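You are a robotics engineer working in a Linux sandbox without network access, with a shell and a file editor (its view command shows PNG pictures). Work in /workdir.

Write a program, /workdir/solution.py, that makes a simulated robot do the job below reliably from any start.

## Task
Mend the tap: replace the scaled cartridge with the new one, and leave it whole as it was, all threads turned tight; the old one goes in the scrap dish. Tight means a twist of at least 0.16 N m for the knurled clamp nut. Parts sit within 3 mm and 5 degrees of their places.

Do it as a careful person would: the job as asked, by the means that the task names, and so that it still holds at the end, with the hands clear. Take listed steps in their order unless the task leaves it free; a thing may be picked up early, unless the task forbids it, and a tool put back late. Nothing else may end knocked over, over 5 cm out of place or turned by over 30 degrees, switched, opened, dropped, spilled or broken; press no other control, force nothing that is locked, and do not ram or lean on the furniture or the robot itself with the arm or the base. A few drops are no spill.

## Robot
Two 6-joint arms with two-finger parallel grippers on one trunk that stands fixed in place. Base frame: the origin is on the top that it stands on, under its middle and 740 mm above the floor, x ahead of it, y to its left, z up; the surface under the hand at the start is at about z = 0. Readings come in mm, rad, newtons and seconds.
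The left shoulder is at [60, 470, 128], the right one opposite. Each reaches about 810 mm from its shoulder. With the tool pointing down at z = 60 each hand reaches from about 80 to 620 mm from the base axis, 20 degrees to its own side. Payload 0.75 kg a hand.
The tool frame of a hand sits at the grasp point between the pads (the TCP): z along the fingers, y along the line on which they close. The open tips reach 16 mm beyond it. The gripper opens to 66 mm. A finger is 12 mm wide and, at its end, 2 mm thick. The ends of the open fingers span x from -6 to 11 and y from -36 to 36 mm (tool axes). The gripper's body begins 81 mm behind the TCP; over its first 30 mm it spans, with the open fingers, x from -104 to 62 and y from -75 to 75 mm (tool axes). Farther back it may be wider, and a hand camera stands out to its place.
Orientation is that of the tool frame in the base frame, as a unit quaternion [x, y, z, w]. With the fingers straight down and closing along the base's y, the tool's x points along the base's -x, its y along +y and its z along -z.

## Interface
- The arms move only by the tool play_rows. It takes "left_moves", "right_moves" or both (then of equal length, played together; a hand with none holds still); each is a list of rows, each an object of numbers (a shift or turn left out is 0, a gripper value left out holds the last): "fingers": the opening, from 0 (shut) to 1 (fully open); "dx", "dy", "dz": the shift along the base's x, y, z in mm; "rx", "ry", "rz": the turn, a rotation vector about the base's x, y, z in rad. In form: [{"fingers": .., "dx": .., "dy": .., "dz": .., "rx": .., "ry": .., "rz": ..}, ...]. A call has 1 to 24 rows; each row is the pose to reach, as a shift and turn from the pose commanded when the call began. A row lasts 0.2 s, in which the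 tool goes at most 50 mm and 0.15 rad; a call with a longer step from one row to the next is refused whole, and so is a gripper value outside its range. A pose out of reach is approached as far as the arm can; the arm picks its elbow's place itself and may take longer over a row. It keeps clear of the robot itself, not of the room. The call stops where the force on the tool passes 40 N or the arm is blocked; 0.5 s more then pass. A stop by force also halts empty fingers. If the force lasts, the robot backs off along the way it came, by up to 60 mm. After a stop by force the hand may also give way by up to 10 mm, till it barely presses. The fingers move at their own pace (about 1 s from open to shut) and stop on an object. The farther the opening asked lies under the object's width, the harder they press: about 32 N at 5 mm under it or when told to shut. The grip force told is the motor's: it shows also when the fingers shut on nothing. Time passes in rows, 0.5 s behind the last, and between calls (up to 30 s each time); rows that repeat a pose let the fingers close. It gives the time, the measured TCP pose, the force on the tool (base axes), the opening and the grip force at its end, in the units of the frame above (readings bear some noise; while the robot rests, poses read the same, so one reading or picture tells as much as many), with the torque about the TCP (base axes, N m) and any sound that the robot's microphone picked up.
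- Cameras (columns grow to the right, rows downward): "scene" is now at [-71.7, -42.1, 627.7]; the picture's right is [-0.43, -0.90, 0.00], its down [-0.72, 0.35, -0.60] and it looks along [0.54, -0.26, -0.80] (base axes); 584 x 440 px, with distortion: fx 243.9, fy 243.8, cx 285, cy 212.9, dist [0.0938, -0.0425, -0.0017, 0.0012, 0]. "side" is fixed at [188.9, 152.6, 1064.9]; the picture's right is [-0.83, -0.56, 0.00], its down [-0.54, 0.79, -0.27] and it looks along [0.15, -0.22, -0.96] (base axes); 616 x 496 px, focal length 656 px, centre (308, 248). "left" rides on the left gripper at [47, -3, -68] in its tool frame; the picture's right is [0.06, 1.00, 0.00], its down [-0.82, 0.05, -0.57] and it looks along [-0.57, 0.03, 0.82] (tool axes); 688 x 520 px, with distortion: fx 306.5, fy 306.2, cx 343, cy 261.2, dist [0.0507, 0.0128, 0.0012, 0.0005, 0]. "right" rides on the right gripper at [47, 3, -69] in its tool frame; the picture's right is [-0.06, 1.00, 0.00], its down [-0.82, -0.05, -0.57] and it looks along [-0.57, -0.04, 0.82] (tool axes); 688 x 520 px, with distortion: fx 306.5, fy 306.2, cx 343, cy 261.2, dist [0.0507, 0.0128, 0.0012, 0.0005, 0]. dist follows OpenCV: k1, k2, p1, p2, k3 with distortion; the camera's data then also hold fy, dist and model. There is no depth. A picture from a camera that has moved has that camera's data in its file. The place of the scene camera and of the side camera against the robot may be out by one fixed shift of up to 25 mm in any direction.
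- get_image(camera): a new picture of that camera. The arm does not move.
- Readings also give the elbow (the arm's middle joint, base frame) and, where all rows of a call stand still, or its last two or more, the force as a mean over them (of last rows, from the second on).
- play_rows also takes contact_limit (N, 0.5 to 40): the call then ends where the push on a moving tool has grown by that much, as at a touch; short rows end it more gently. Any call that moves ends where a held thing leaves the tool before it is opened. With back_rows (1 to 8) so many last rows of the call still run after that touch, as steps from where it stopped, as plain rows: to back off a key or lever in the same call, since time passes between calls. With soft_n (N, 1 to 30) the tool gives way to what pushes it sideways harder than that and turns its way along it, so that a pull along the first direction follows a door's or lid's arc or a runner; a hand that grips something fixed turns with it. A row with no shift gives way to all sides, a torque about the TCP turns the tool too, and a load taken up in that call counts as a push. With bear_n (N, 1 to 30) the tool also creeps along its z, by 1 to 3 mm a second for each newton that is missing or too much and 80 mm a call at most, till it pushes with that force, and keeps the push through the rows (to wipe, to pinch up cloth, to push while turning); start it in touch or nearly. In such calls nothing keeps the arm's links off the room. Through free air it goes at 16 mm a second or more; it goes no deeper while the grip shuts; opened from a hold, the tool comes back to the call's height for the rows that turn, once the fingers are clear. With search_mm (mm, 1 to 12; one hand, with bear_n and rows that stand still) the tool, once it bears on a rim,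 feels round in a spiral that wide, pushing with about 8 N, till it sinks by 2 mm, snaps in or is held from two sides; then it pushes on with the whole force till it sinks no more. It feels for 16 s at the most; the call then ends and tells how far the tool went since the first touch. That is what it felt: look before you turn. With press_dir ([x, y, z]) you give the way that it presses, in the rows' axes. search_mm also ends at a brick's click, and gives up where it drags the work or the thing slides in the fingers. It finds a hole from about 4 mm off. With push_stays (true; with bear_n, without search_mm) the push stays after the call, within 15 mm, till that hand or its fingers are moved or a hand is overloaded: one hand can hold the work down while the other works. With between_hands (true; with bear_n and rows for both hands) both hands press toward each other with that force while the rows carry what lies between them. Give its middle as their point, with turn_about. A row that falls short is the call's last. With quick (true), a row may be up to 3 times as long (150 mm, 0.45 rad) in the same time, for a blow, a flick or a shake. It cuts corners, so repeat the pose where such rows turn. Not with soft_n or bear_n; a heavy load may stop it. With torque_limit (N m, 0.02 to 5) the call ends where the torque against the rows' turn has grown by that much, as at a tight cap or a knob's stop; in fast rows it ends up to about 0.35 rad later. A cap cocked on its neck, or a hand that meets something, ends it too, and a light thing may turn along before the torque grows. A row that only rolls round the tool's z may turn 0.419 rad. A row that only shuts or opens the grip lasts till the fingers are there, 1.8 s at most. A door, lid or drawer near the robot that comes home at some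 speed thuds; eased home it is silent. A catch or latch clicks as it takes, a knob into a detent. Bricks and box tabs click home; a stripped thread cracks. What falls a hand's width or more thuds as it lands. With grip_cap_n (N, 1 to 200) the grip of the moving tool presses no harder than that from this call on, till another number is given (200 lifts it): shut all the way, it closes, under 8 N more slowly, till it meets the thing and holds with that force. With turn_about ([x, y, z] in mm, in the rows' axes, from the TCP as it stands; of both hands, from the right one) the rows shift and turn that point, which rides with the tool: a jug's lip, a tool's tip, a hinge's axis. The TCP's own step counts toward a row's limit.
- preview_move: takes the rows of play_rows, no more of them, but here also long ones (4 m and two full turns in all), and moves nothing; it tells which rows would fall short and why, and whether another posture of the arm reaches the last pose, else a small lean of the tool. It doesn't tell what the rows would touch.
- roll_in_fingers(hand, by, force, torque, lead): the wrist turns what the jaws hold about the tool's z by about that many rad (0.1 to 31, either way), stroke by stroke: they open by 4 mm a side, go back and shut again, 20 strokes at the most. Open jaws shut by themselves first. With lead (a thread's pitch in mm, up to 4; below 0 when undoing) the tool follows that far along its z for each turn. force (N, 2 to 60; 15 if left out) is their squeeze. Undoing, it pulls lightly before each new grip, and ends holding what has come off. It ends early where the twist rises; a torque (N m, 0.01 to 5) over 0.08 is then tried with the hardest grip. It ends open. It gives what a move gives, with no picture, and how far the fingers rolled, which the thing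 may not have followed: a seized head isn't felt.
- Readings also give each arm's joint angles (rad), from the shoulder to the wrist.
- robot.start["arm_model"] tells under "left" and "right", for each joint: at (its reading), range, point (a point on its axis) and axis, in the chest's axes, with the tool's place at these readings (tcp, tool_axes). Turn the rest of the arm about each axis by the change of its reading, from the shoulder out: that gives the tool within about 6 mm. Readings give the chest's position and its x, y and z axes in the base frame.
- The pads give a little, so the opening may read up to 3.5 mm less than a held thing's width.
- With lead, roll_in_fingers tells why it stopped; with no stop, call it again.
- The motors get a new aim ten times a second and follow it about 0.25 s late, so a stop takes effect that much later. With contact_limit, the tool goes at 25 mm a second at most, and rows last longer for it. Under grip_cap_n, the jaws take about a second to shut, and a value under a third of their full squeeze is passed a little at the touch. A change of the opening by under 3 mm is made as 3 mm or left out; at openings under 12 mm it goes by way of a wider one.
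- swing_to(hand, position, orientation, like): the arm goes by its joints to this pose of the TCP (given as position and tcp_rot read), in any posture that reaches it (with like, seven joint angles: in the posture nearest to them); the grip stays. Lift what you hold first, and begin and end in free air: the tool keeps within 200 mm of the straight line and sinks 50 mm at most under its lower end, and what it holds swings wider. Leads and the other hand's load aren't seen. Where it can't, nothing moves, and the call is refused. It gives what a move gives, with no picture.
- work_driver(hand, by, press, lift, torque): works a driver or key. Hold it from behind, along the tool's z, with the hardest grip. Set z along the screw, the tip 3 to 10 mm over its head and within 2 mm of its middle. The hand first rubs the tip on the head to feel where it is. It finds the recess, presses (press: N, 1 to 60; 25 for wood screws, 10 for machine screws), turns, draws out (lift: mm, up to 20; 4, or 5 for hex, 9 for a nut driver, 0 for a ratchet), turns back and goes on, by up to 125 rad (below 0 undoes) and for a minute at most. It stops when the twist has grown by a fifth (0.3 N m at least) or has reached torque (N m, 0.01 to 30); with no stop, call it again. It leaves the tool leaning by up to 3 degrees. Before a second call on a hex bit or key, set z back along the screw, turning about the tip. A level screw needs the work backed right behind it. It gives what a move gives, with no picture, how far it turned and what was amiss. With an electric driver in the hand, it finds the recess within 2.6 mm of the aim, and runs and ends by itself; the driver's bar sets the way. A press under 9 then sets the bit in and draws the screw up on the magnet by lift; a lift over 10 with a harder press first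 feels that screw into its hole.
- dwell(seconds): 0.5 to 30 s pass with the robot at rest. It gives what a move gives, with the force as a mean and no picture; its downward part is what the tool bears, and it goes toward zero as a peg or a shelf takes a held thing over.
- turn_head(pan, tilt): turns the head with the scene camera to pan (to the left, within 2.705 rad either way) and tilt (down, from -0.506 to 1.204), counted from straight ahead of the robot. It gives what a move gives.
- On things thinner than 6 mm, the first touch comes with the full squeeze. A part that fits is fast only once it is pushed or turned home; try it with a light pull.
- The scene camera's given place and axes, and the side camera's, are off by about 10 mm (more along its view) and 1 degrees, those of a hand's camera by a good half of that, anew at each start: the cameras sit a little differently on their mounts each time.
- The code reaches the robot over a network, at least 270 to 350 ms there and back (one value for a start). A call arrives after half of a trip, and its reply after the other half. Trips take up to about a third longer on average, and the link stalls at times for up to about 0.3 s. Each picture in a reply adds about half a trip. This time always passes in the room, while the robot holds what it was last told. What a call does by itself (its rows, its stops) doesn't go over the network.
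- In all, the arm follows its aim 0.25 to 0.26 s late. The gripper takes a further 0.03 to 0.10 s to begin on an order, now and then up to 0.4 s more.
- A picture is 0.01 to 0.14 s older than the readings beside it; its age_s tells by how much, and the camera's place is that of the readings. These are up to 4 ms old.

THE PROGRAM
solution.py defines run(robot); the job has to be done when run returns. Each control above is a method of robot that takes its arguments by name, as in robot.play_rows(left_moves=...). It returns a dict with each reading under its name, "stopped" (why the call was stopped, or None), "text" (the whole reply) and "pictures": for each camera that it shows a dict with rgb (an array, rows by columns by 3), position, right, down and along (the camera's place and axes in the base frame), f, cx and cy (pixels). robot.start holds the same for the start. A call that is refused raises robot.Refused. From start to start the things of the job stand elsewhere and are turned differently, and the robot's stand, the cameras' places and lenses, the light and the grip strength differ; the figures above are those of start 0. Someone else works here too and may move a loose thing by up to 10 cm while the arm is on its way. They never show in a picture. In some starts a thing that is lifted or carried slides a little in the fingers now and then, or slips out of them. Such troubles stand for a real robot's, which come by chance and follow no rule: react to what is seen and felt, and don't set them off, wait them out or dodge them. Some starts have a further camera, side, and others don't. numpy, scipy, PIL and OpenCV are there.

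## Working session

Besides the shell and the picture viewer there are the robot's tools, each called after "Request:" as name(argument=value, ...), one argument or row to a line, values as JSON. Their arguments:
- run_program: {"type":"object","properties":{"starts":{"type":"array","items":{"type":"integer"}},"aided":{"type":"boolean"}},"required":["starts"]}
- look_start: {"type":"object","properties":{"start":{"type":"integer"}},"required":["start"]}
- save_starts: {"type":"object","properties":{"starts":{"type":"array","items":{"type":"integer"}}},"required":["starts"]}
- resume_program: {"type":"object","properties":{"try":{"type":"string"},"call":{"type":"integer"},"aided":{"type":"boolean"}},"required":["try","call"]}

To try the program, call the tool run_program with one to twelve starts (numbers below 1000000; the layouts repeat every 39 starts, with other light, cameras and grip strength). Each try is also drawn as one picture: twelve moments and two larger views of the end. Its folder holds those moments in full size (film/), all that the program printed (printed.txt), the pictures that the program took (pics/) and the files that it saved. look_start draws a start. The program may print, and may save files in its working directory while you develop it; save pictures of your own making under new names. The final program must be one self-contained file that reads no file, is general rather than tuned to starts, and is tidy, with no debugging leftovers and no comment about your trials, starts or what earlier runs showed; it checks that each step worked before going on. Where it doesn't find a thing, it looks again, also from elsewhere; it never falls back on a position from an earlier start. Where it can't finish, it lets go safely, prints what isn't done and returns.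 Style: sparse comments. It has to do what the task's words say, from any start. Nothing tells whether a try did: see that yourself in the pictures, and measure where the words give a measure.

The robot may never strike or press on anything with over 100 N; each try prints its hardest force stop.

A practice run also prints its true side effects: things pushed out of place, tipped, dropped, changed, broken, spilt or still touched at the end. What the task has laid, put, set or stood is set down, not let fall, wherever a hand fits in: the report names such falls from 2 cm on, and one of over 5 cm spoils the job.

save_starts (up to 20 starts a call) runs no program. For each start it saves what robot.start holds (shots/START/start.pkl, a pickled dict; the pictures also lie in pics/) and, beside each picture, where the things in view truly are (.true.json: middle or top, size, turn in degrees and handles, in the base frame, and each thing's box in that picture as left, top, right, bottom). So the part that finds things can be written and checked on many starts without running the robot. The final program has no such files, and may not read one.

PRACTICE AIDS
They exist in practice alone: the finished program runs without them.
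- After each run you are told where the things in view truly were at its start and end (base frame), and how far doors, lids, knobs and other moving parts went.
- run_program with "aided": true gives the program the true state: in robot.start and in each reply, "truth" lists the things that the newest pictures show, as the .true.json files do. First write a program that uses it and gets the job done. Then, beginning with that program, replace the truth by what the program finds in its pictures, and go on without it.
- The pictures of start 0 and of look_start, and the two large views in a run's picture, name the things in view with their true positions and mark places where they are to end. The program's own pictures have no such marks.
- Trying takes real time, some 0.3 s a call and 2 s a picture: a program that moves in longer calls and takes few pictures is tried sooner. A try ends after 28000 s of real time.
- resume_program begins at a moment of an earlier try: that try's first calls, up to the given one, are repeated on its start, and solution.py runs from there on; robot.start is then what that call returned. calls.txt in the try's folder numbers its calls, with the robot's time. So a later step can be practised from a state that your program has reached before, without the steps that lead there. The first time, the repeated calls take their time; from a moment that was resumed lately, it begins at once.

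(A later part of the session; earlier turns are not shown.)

Request:
run_program(
  starts=[53,54,55,56,57,58,60,63,65,66],
)

```text
start 53: the program ran to its end; ended at 1035 s after 549 calls; force stops 0; side effects: none; picture: runs/034_start53/film.png
truly, at the start (base frame, mm): mixer tap body middle [274.0, 126.0, 62.0], turned -97.0 degrees; new cartridge middle [390.0, -79.0, 45.0], turned 142.0 degrees; chrome shroud middle [270.0, 94.0, 129.0], turned -97.0 degrees; tap lever middle [274.0, 129.0, 179.0], turned -97.0 degrees; scrap dish top [275.0, -195.0, 12.0], turned -85.0 degrees; scrap dish middle [275.0, -195.0, 19.0], turned -85.0 degrees; green work board middle [332.0, 62.0, 4.0], turned -85.0 degrees; blue pyjama top middle [360.0, 542.0, 36.0], its own corners (two of the hem, then the upper outer ends) [[355.0, 621.0, 5.0], [364.0, 549.0, 5.0], [261.0, 492.0, 5.0], [436.0, 596.0, 5.0]], the middle of its top edge [338.0, 458.0, 9.0], 20% lying open; leaflet middle [642.0, 31.0, 133.0], turned -91.0 degrees; washing tub middle [350.0, 545.0, 42.0], turned 180.0 degrees
truly, at the end (base frame, mm): mixer tap body middle [274.0, 126.0, 62.0], turned -98.0 degrees; new cartridge middle [269.0, 95.0, 135.0], turned 143.0 degrees; chrome shroud middle [269.0, 94.0, 129.0], turned -97.0 degrees; tap lever middle [275.0, 130.0, 179.0], turned -98.0 degrees; scaled cartridge middle [274.0, -194.0, 49.0], turned -97.0 degrees; scrap dish top [275.0, -195.0, 12.0], turned -85.0 degrees; blue pyjama top middle [360.0, 542.0, 36.0], its own corners (two of the hem, then the upper outer ends) [[355.0, 621.0, 5.0], [364.0, 549.0, 5.0], [261.0, 492.0, 5.0], [436.0, 596.0, 5.0]], the middle of its top edge [338.0, 458.0, 9.0], 20%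 lying open; washing tub middle [350.0, 545.0, 42.0], turned 180.0 degrees; peg tray middle [340.0, -460.0, 15.0], turned -90.0 degrees; peg middle [225.0, -450.0, 8.0], turned -100.0 degrees; scrap dish middle [275.0, -195.0, 19.0], turned -85.0 degrees

start 54: the program ran to its end; ended at 1007 s after 555 calls; force stops 0; side effects: none; picture: runs/034_start54/film.png
truly, at the start (base frame, mm): mixer tap body middle [317.0, 42.0, 62.0], turned -127.0 degrees; new cartridge middle [360.0, -100.0, 45.0], turned 125.0 degrees; chrome shroud middle [297.0, 16.0, 129.0], turned -127.0 degrees; tap lever middle [319.0, 45.0, 179.0], turned -127.0 degrees; scrap dish top [271.0, -199.0, 12.0], turned -91.0 degrees; scrap dish middle [271.0, -199.0, 19.0], turned -91.0 degrees; green work board middle [355.0, 49.0, 4.0], turned -91.0 degrees; leaflet middle [635.0, 50.0, 133.0], turned -90.0 degrees; peg middle [225.0, -450.0, 8.0], turned -100.0 degrees
truly, at the end (base frame, mm): mixer tap body middle [315.0, 44.0, 62.0], turned -127.0 degrees; new cartridge middle [296.0, 18.0, 135.0], turned 125.0 degrees; chrome shroud middle [296.0, 18.0, 129.0], turned -127.0 degrees; tap lever middle [317.0, 47.0, 179.0], turned -127.0 degrees; scaled cartridge middle [271.0, -197.0, 49.0], turned -128.0 degrees; scrap dish top [271.0, -199.0, 12.0], turned -91.0 degrees; blue pyjama top middle [360.0, 542.0, 36.0], its own corners (two of the hem, then the upper outer ends) [[355.0, 621.0, 5.0], [364.0, 549.0, 5.0], [261.0, 492.0, 5.0], [436.0, 596.0, 5.0]], the middle of its top edge [338.0, 458.0, 9.0], 20% lying open; washing tub middle [350.0, 545.0, 42.0], turned 180.0 degrees; peg tray middle [340.0, -460.0, 15.0], turned -90.0 degrees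; peg middle [225.0, -450.0, 8.0], turned -100.0 degrees; scrap dish middle [271.0, -199.0, 19.0], turned -91.0 degrees

start 55: the program ran to its end; ended at 904 s after 500 calls; force stops 0; side effects: none; picture: runs/034_start55/film.png
truly, at the start (base frame, mm): mixer tap body middle [386.0, -96.0, 62.0], turned -104.0 degrees; new cartridge middle [451.0, -271.0, 45.0], turned 165.0 degrees; chrome shroud middle [378.0, -128.0, 129.0], turned -104.0 degrees; tap lever middle [386.0, -93.0, 179.0], turned -104.0 degrees; scrap dish top [254.0, -315.0, 12.0], turned -92.0 degrees; blue pyjama top middle [360.0, 442.0, 36.0], its own corners (two of the hem, then the upper outer ends) [[355.0, 521.0, 5.0], [364.0, 449.0, 5.0], [261.0, 392.0, 5.0], [436.0, 496.0, 5.0]], the middle of its top edge [338.0, 358.0, 9.0], 20% lying open; scrap dish middle [254.0, -315.0, 19.0], turned -92.0 degrees; washing tub middle [350.0, 445.0, 42.0], turned 180.0 degrees; green work board middle [343.0, -68.0, 4.0], turned -92.0 degrees; peg tray middle [340.0, -560.0, 15.0], turned -90.0 degrees; peg middle [225.0, -550.0, 8.0], turned -100.0 degrees
truly, at the end (base frame, mm): mixer tap body middle [386.0, -96.0, 62.0], turned -104.0 degrees; new cartridge middle [377.0, -128.0, 135.0], turned 164.0 degrees; chrome shroud middle [378.0, -128.0, 129.0], turned -105.0 degrees; tap lever middle [387.0, -93.0, 179.0], turned -105.0 degrees; scaled cartridge middle [256.0, -315.0, 49.0], turned -104.0 degrees; scrap dish top [254.0, -315.0, 12.0], turned -92.0 degrees; blue pyjama top middle [360.0, 442.0, 36.0], its own corners (two of the hem, then the upper outer ends) [[355.0, 521.0, 5.0], [364.0, 449.0, 5.0], [261.0, 392.0, 5.0], [436.0, 496.0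, 5.0]], the middle of its top edge [338.0, 358.0, 9.0], 20% lying open; washing tub middle [350.0, 445.0, 42.0], turned 180.0 degrees; peg tray middle [340.0, -560.0, 15.0], turned -90.0 degrees; peg middle [225.0, -550.0, 8.0], turned -100.0 degrees; scrap dish middle [254.0, -315.0, 19.0], turned -92.0 degrees

start 56: the program ran to its end; ended at 1091 s after 610 calls; force stops 0; side effects: none; picture: runs/034_start56/film.png
truly, at the start (base frame, mm): mixer tap body middle [399.0, 139.0, 62.0], turned -133.0 degrees; new cartridge middle [442.0, -35.0, 45.0], turned 179.0 degrees; chrome shroud middle [377.0, 116.0, 129.0], turned -133.0 degrees; tap lever middle [401.0, 142.0, 179.0], turned -133.0 degrees; scrap dish top [285.0, -200.0, 12.0], turned -90.0 degrees; peg tray middle [340.0, -460.0, 15.0], turned -90.0 degrees; peg middle [225.0, -450.0, 8.0], turned -100.0 degrees; green work board middle [365.0, 50.0, 4.0], turned -90.0 degrees; scrap dish middle [285.0, -200.0, 19.0], turned -90.0 degrees; blue pyjama top middle [359.0, 542.0, 36.0], its own corners (two of the hem, then the upper outer ends) [[354.0, 621.0, 5.0], [364.0, 549.0, 5.0], [261.0, 493.0, 5.0], [436.0, 597.0, 5.0]], the middle of its top edge [338.0, 458.0, 9.0], 20% lying open; washing tub middle [350.0, 545.0, 42.0], turned 180.0 degrees
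truly, at the end (base frame, mm): mixer tap body middle [397.0, 138.0, 62.0], turned -133.0 degrees; new cartridge middle [375.0, 115.0, 135.0], turned 178.0 degrees; chrome shroud middle [375.0, 115.0, 129.0], turned -133.0 degrees; tap lever middle [400.0, 141.0, 179.0], turned -133.0 degrees; scaled cartridge middle [285.0, -198.0, 49.0], turned -133.0 degrees; scrap dish top [285.0, -200.0, 12.0], turned -90.0 degrees; blue pyjama top middle [359.0, 542.0, 36.0], its own corners (two of the hem, then the upper outer ends) [[354.0, 621.0, 5.0], [364.0, 549.0, 5.0], [261.0, 493.0, 5.0], [436.0, 597.0, 5.0]], the middle of its top edge [338.0, 458.0, 9.0], 20% lying open; washing tub middle [350.0, 545.0, 42.0], turned 180.0 degrees; peg tray middle [340.0, -460.0, 15.0], turned -90.0 degrees; peg middle [225.0, -450.0, 8.0], turned -100.0 degrees; scrap dish middle [285.0, -200.0, 19.0], turned -90.0 degrees
Trying again: the limiter ring has been moved

start 57: the program ran to its end; ended at 930 s after 508 calls; force stops 0; side effects: none; picture: runs/034_start57/film.png
truly, at the start (base frame, mm): mixer tap body middle [287.0, -26.0, 62.0], turned -96.0 degrees; new cartridge middle [399.0, -173.0, 45.0], turned -32.0 degrees; chrome shroud middle [284.0, -59.0, 129.0], turned -96.0 degrees; tap lever middle [288.0, -23.0, 179.0], turned -96.0 degrees; scrap dish top [269.0, -215.0, 12.0], turned -88.0 degrees; blue pyjama top middle [360.0, 542.0, 36.0], its own corners (two of the hem, then the upper outer ends) [[355.0, 621.0, 5.0], [364.0, 549.0, 5.0], [261.0, 492.0, 5.0], [436.0, 596.0, 5.0]], the middle of its top edge [338.0, 458.0, 9.0], 20% lying open; scrap dish middle [269.0, -215.0, 19.0], turned -88.0 degrees; washing tub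 middle [350.0, 545.0, 42.0], turned 180.0 degrees; peg tray middle [340.0, -460.0, 15.0], turned -90.0 degrees; peg middle [225.0, -450.0, 8.0], turned -100.0 degrees; green work board middle [341.0, 38.0, 4.0], turned -88.0 degrees
truly, at the end (base frame, mm): mixer tap body middle [294.0, -36.0, 62.0], turned -102.0 degrees; new cartridge middle [287.0, -68.0, 135.0], turned -39.0 degrees; thrust collar middle [288.0, -67.0, 138.0], turned 165.0 degrees; knurled clamp nut middle [288.0, -68.0, 125.0], turned 106.0 degrees; chrome shroud middle [288.0, -68.0, 129.0], turned -102.0 degrees; tap lever middle [294.0, -32.0, 179.0], turned -100.0 degrees; scaled cartridge middle [270.0, -216.0, 49.0], turned -97.0 degrees; scrap dish top [269.0, -215.0, 12.0], turned -88.0 degrees; blue pyjama top middle [360.0, 542.0, 36.0], its own corners (two of the hem, then the upper outer ends) [[355.0, 621.0, 5.0], [364.0, 549.0, 5.0], [261.0, 492.0, 5.0], [436.0, 596.0, 5.0]], the middle of its top edge [338.0, 458.0, 9.0], 20% lying open; washing tub middle [350.0, 545.0, 42.0], turned 180.0 degrees; peg tray middle [340.0, -460.0, 15.0], turned -90.0 degrees; peg middle [225.0, -450.0, 8.0], turned -100.0 degrees; scrap dish middle [269.0, -215.0, 19.0], turned -88.0 degrees

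start 58: the program ran to its end; ended at 863 s after 485 calls; force stops 0; side effects: none; picture: runs/034_start58/film.png
truly, at the start (base frame, mm): mixer tap body middle [269.0, -101.0, 62.0], turned -93.0 degrees; new cartridge middle [367.0, -144.0, 45.0], turned -52.0 degrees; chrome shroud middle [267.0, -133.0, 129.0], turned -93.0 degrees; tap lever middle [269.0, -97.0, 179.0], turned -93.0 degrees; scrap dish top [233.0, -286.0, 12.0], turned -95.0 degrees; blue pyjama top middle [359.0, 442.0, 36.0], its own corners (two of the hem, then the upper outer ends) [[354.0, 521.0, 5.0], [364.0, 449.0, 5.0], [261.0, 393.0, 5.0], [436.0, 497.0, 5.0]], the middle of its top edge [338.0, 358.0, 9.0], 20% lying open; scrap dish middle [233.0, -286.0, 19.0], turned -95.0 degrees; washing tub middle [350.0, 445.0, 42.0], turned 180.0 degrees; green work board middle [335.0, -44.0, 4.0], turned -95.0 degrees; peg middle [225.0, -550.0, 8.0], turned -100.0 degrees; peg tray middle [340.0, -560.0, 15.0], turned -90.0 degrees
truly, at the end (base frame, mm): mixer tap body middle [268.0, -103.0, 62.0], turned -93.0 degrees; new cartridge middle [266.0, -136.0, 135.0], turned -52.0 degrees; chrome shroud middle [266.0, -135.0, 129.0], turned -94.0 degrees; tap lever middle [269.0, -99.0, 179.0], turned -94.0 degrees; scaled cartridge middle [234.0, -286.0, 49.0], turned -93.0 degrees; scrap dish top [233.0, -286.0, 12.0], turned -95.0 degrees; blue pyjama top middle [359.0, 442.0, 36.0], its own corners (two of the hem, then the upper outer ends) [[354.0, 521.0, 5.0], [364.0, 449.0, 5.0], [261.0, 393.0, 5.0], [436.0, 497.0, 5.0]], the middle of its top edge [338.0, 358.0, 9.0], 20% lying open; washing tub middle [350.0, 445.0, 42.0], turned 180.0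 degrees; peg tray middle [340.0, -560.0, 15.0], turned -90.0 degrees; peg middle [225.0, -550.0, 8.0], turned -100.0 degrees; scrap dish middle [233.0, -286.0, 19.0], turned -95.0 degrees

start 60: the program ran to its end; ended at 997 s after 554 calls; force stops 0; side effects: none; picture: runs/034_start60/film.png
truly, at the start (base frame, mm): mixer tap body middle [343.0, 87.0, 62.0], turned -91.0 degrees; new cartridge middle [364.0, -134.0, 45.0], turned 134.0 degrees; chrome shroud middle [342.0, 55.0, 129.0], turned -91.0 degrees; tap lever middle [343.0, 91.0, 179.0], turned -91.0 degrees; scrap dish top [272.0, -258.0, 12.0], turned -91.0 degrees; green work board middle [355.0, -9.0, 4.0], turned -91.0 degrees; scrap dish middle [272.0, -258.0, 19.0], turned -91.0 degrees; leaflet middle [635.0, 0.0, 133.0], turned -90.0 degrees; blue pyjama top middle [360.0, 492.0, 36.0], its own corners (two of the hem, then the upper outer ends) [[355.0, 571.0, 5.0], [364.0, 499.0, 5.0], [261.0, 442.0, 5.0], [436.0, 546.0, 5.0]], the middle of its top edge [338.0, 408.0, 9.0], 20% lying open; washing tub middle [350.0, 495.0, 42.0], turned 180.0 degrees
truly, at the end (base frame, mm): mixer tap body middle [343.0, 87.0, 62.0], turned -91.0 degrees; new cartridge middle [342.0, 55.0, 135.0], turned 134.0 degrees; chrome shroud middle [342.0, 55.0, 129.0], turned -89.0 degrees; tap lever middle [343.0, 91.0, 179.0], turned -92.0 degrees; scaled cartridge middle [274.0, -257.0, 49.0], turned -92.0 degrees; scrap dish top [272.0, -258.0, 12.0], turned -91.0 degrees; blue pyjama top middle [360.0, 492.0, 36.0], its own corners (two of the hem, then the upper outer ends) [[355.0, 571.0, 5.0], [364.0, 499.0, 5.0], [261.0, 442.0, 5.0], [436.0, 546.0, 5.0]],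 the middle of its top edge [338.0, 408.0, 9.0], 20% lying open; washing tub middle [350.0, 495.0, 42.0], turned 180.0 degrees; peg tray middle [340.0, -510.0, 15.0], turned -90.0 degrees; peg middle [225.0, -500.0, 8.0], turned -100.0 degrees; scrap dish middle [272.0, -258.0, 19.0], turned -91.0 degrees
Trying again: the clamp nut has slid in the fingers

start 63: the program ran to its end; ended at 940 s after 524 calls; force stops 0; side effects: none; picture: runs/034_start63/film.png
truly, at the start (base frame, mm): mixer tap body middle [298.0, -63.0, 62.0], turned -95.0 degrees; new cartridge middle [462.0, -139.0, 45.0], turned -145.0 degrees; chrome shroud middle [295.0, -95.0, 129.0], turned -95.0 degrees; tap lever middle [298.0, -59.0, 179.0], turned -95.0 degrees; scrap dish top [263.0, -321.0, 12.0], turned -90.0 degrees; blue pyjama top middle [360.0, 442.0, 36.0], its own corners (two of the hem, then the upper outer ends) [[355.0, 521.0, 5.0], [364.0, 449.0, 5.0], [261.0, 392.0, 5.0], [436.0, 496.0, 5.0]], the middle of its top edge [338.0, 358.0, 9.0], 20% lying open; washing tub middle [350.0, 445.0, 42.0], turned 180.0 degrees; scrap dish middle [263.0, -321.0, 19.0], turned -90.0 degrees; peg tray middle [340.0, -560.0, 15.0], turned -90.0 degrees; peg middle [225.0, -550.0, 8.0], turned -100.0 degrees
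truly, at the end (base frame, mm): mixer tap body middle [297.0, -63.0, 62.0], turned -95.0 degrees; new cartridge middle [295.0, -96.0, 135.0], turned -145.0 degrees; chrome shroud middle [295.0, -95.0, 129.0], turned -94.0 degrees; tap lever middle [298.0, -60.0, 179.0], turned -95.0 degrees; scaled cartridge middle [263.0, -321.0, 49.0], turned -94.0 degrees; scrap dish top [263.0, -321.0, 12.0], turned -90.0 degrees; blue pyjama top middle [360.0, 442.0, 36.0], its own corners (two of the hem, then the upper outer ends) [[355.0, 521.0, 5.0], [364.0, 449.0, 5.0], [261.0, 392.0, 5.0], [436.0, 496.0, 5.0]], the middle of its top edge [338.0, 358.0, 9.0], 20% lying open; washing tub middle [350.0, 445.0, 42.0], turned 180.0 degrees; peg tray middle [340.0, -560.0, 15.0], turned -90.0 degrees; peg middle [225.0, -550.0, 8.0], turned -100.0 degrees; scrap dish middle [263.0, -321.0, 19.0], turned -90.0 degrees
Trying again: the clamp nut has been moved

start 65: the program ran to its end; ended at 987 s after 538 calls; force stops 0; side effects: none; picture: runs/034_start65/film.png
truly, at the start (base frame, mm): mixer tap body middle [298.0, 146.0, 62.0], turned -72.0 degrees; new cartridge middle [398.0, -133.0, 45.0], turned 105.0 degrees; chrome shroud middle [308.0, 115.0, 129.0], turned -72.0 degrees; tap lever middle [297.0, 149.0, 179.0], turned -72.0 degrees; scrap dish top [278.0, -188.0, 12.0], turned -88.0 degrees; peg tray middle [340.0, -460.0, 15.0], turned -90.0 degrees; peg middle [225.0, -450.0, 8.0], turned -100.0 degrees; green work board middle [349.0, 65.0, 4.0], turned -88.0 degrees; scrap dish middle [278.0, -188.0, 19.0], turned -88.0 degrees; leaflet middle [635.0, 50.0, 133.0], turned -90.0 degrees; blue pyjama top middle [359.0,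 542.0, 36.0], its own corners (two of the hem, then the upper outer ends) [[354.0, 621.0, 5.0], [364.0, 549.0, 5.0], [261.0, 493.0, 5.0], [436.0, 597.0, 5.0]], the middle of its top edge [338.0, 458.0, 9.0], 20% lying open
truly, at the end (base frame, mm): mixer tap body middle [297.0, 147.0, 62.0], turned -72.0 degrees; new cartridge middle [307.0, 116.0, 135.0], turned 105.0 degrees; chrome shroud middle [307.0, 116.0, 129.0], turned -72.0 degrees; tap lever middle [296.0, 150.0, 179.0], turned -73.0 degrees; scaled cartridge middle [276.0, -187.0, 49.0], turned -72.0 degrees; scrap dish top [278.0, -187.0, 12.0], turned -88.0 degrees; blue pyjama top middle [359.0, 542.0, 36.0], its own corners (two of the hem, then the upper outer ends) [[354.0, 621.0, 5.0], [364.0, 549.0, 5.0], [261.0, 493.0, 5.0], [436.0, 597.0, 5.0]], the middle of its top edge [338.0, 458.0, 9.0], 20% lying open; washing tub middle [350.0, 545.0, 42.0], turned 180.0 degrees; peg tray middle [340.0, -460.0, 15.0], turned -90.0 degrees; peg middle [225.0, -450.0, 8.0], turned -100.0 degrees; scrap dish middle [278.0, -187.0, 19.0], turned -88.0 degrees
Trying again: the lever has been moved

start 66: the program ran to its end; ended at 975 s after 510 calls; force stops 0; side effects: none; picture: runs/034_start66/film.png
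truly, at the start (base frame, mm): mixer tap body middle [321.0, 107.0, 62.0], turned -64.0 degrees; new cartridge middle [368.0, -123.0, 45.0], turned 175.0 degrees; chrome shroud middle [336.0, 78.0, 129.0], turned -64.0 degrees; tap lever middle [320.0, 110.0, 179.0], turned -64.0 degrees; scrap dish top [279.0, -235.0, 12.0], turned -89.0 degrees; scrap dish middle [279.0, -235.0, 19.0], turned -89.0 degrees; green work board middle [357.0, 16.0, 4.0], turned -89.0 degrees; leaflet middle [635.0, 0.0, 133.0], turned -90.0 degrees
truly, at the end (base frame, mm): mixer tap body middle [322.0, 107.0, 62.0], turned -64.0 degrees; new cartridge middle [336.0, 78.0, 135.0], turned 174.0 degrees; chrome shroud middle [336.0, 78.0, 129.0], turned -64.0 degrees; tap lever middle [320.0, 110.0, 179.0], turned -64.0 degrees; scaled cartridge middle [280.0, -235.0, 49.0], turned -64.0 degrees; scrap dish top [280.0, -235.0, 12.0], turned -89.0 degrees; blue pyjama top middle [360.0, 492.0, 36.0], its own corners (two of the hem, then the upper outer ends) [[355.0, 571.0, 5.0], [364.0, 499.0, 5.0], [261.0, 442.0, 5.0], [436.0, 546.0, 5.0]], the middle of its top edge [338.0, 408.0, 9.0], 20% lying open; washing tub middle [350.0, 495.0, 42.0], turned 180.0 degrees; peg tray middle [340.0, -510.0, 15.0], turned -90.0 degrees; peg middle [225.0, -500.0, 8.0], turned -100.0 degrees; scrap dish middle [280.0, -235.0, 19.0], turned -89.0 degrees
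```

```bash
cd /workdir && for s in 53 54 55 56 57 58 60 63 65 66; do echo "== $s"; cat runs/034_start$s/printed.txt; done; ls runs/034_start57 runs/034_start57/film; ls runs/034_start57/pics | wc -l
```

```text
== 53
== 54
== 55
== 56
Trying again: the limiter ring has been moved
== 57
== 58
== 60
Trying again: the clamp nut has slid in the fingers
== 63
Trying again: the clamp nut has been moved
== 65
Trying again: the lever has been moved
== 66
runs/034_start57:
calls.txt
film
film.png
pics
printed.txt
solution.py

runs/034_start57/film:
00_0s.png
01_39s.png
02_73s.png
03_119s.png
04_171s.png
05_213s.png
06_299s.png
07_375s.png
08_529s.png
09_728s.png
10_807s.png
11_930s.png
196
```

View /workdir/runs/034_start57/film.png

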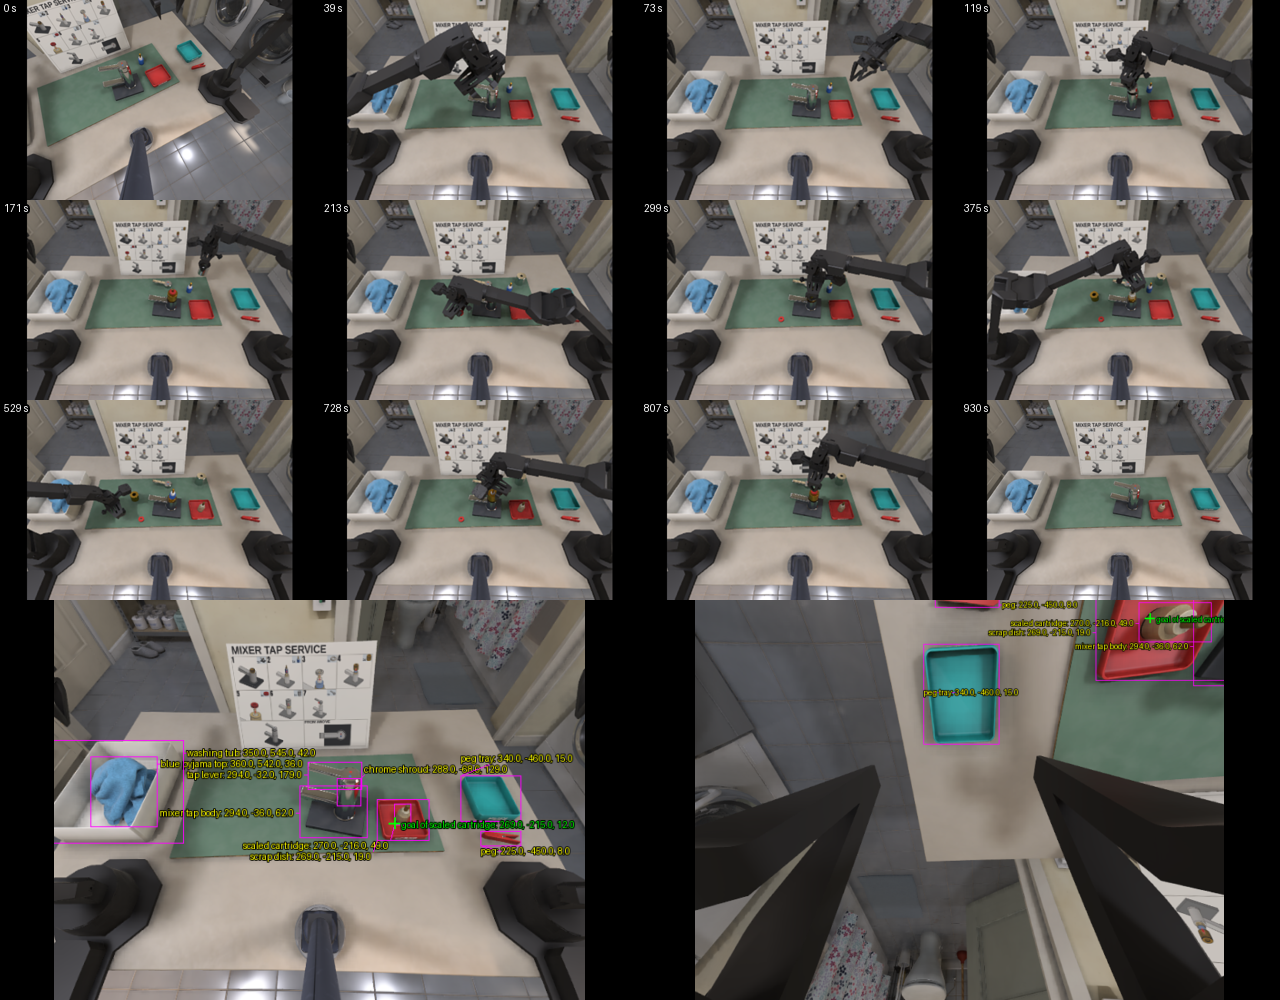

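```bash
cd /workdir && python3 - <<'E'
from PIL import Image, ImageDraw
import glob
ims=[]
for s in (53,54,55,56,57,58,60,63,65,66):
    f=sorted(glob.glob(f'runs/034_start{s}/film/*.png'))[-1]
    im=Image.open(f).convert('RGB');w,h=im.size
    im=im.crop((int(w*.2),int(h*.27),int(w*.82),int(h*.7))).resize((640,334),Image.LANCZOS)
    ImageDraw.Draw(im).text((4,4),str(s),fill=(255,255,0));ims.append(im)
M=Image.new('RGB',(1280,334*5))
for i,im in enumerate(ims):M.paste(im,(640*(i%2),334*(i//2)))
M.save('dev/end34.png')
E
sed -n 380,392p runs/034_start57/calls.txt | cut -c1-260; grep -n "def twist" -A62 solution.py
```

```text
380 713.9 s get_image
381 715.8 s play_rows
382 717.2 s play_rows
383 719.5 s play_rows
384 720.9 s play_rows
385 722.1 s play_rows
386 723.3 s play_rows
387 725.1 s play_rows
388 726.3 s play_rows
389 727.5 s play_rows
390 728.8 s play_rows
391 730.0 s play_rows
392 731.3 s play_rows
1576:    def twist(self, angle, steps):
1577-        """Turns the nut clockwise, step by step, and yields the torque."""
1578-        for _ in range(steps):
1579-            self.arm.roll(angle)
1580-            self.wound += angle
1581-            yield self.arm.moment[2]
1582-
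1583-    def tighten(self):
1584-        self.arm.grip(0)
1585-        torques = []
1586-        for torque in self.twist(0.03, 10):
1587-            torques.append(torque)
1588-            if sum(torques[-2:]) >= 2 * TIGHT:
1589-                return True
1590-        return np.mean(torques[-4:]) > 0.8 * TIGHT
1591-
1592-    def screw(self):
1593-        """Runs the nut down with a light grip and tightens it with a hard one. True if it is tight and fully down."""
1594-        tight = False
1595-        with self.at_nut() as arm:
1596-            for _ in range(7):
1597-                self.grip_nut(-STROKE / 2, 18)
1598-                next(arm.drive(-1, 3.0))
1599-                far = self.wound + STROKE < 0.9 * THREAD_TURN and self.nut.pose[2, 3] > self.nut.seat + 1.5
1600-                steps = 3 if far else 20
1601-                tight = any(torque > SNUG for torque in self.twist(STROKE / steps, steps)) and self.tighten()
1602-                if tight:
1603-                    break
1604-        picture = self.look()
1605-        self.expect(self.nut, picture, 3.0, 5.0)
1606-        if not tight or self.nut.pose[2, 3] > self.nut.seat + 2:
1607-            return False
1608-        self.nut.pose[2, 3] = self.nut.seat
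1609-        self.find_stem(picture)
1610-        return True
1611-
1612-    def tell_ends(self, part):
1613-        pose, scores = part.pose, np.zeros(2)
1614-        ways = [pose, part.reversed(pose)]
1615-        self.use(self.nearest_arm(pose[:3, 3]))
1616-        views = self.viewpoints(self.arm, pose[:3, 3], 12)
1617-        for view in sorted(views, key=lambda view: -abs(unit((view - pose)[:3, 3]) @ pose[:3, 2]))[:2]:
1618-            self.travel(view, FULL_OPEN)
1619-            picture = self.look()
1620-            scores += [self.measure(part, picture, way, [4 * ALONG_X, 4 * ALONG_Y, 0.15 * ABOUT_Z])[1] for way in ways]
1621-        part.pose, part.lost = ways[scores.argmax()], not scores.any()
1622-        if part.lost:
1623-            raise Mishap("the " + part.name + " isn't where it should be")
1624-
1625-    def stand_up(self, part):
1626-        self.locate(part)
1627-        if upright(part.pose):
1628-            return
1629-        for _ in range(5):
1630-            self.tell_ends(part)
1631-            if upright(part.pose):
1632-                return
1633-            plan = self.plan_righting(part)
1634-            if not plan:
1635-                break
1636-            self.take(part, *plan[:3])
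1637-            self.park(plan[3])
1638-        raise Trouble("the " + part.name + " has fallen over and can't be stood up")
```

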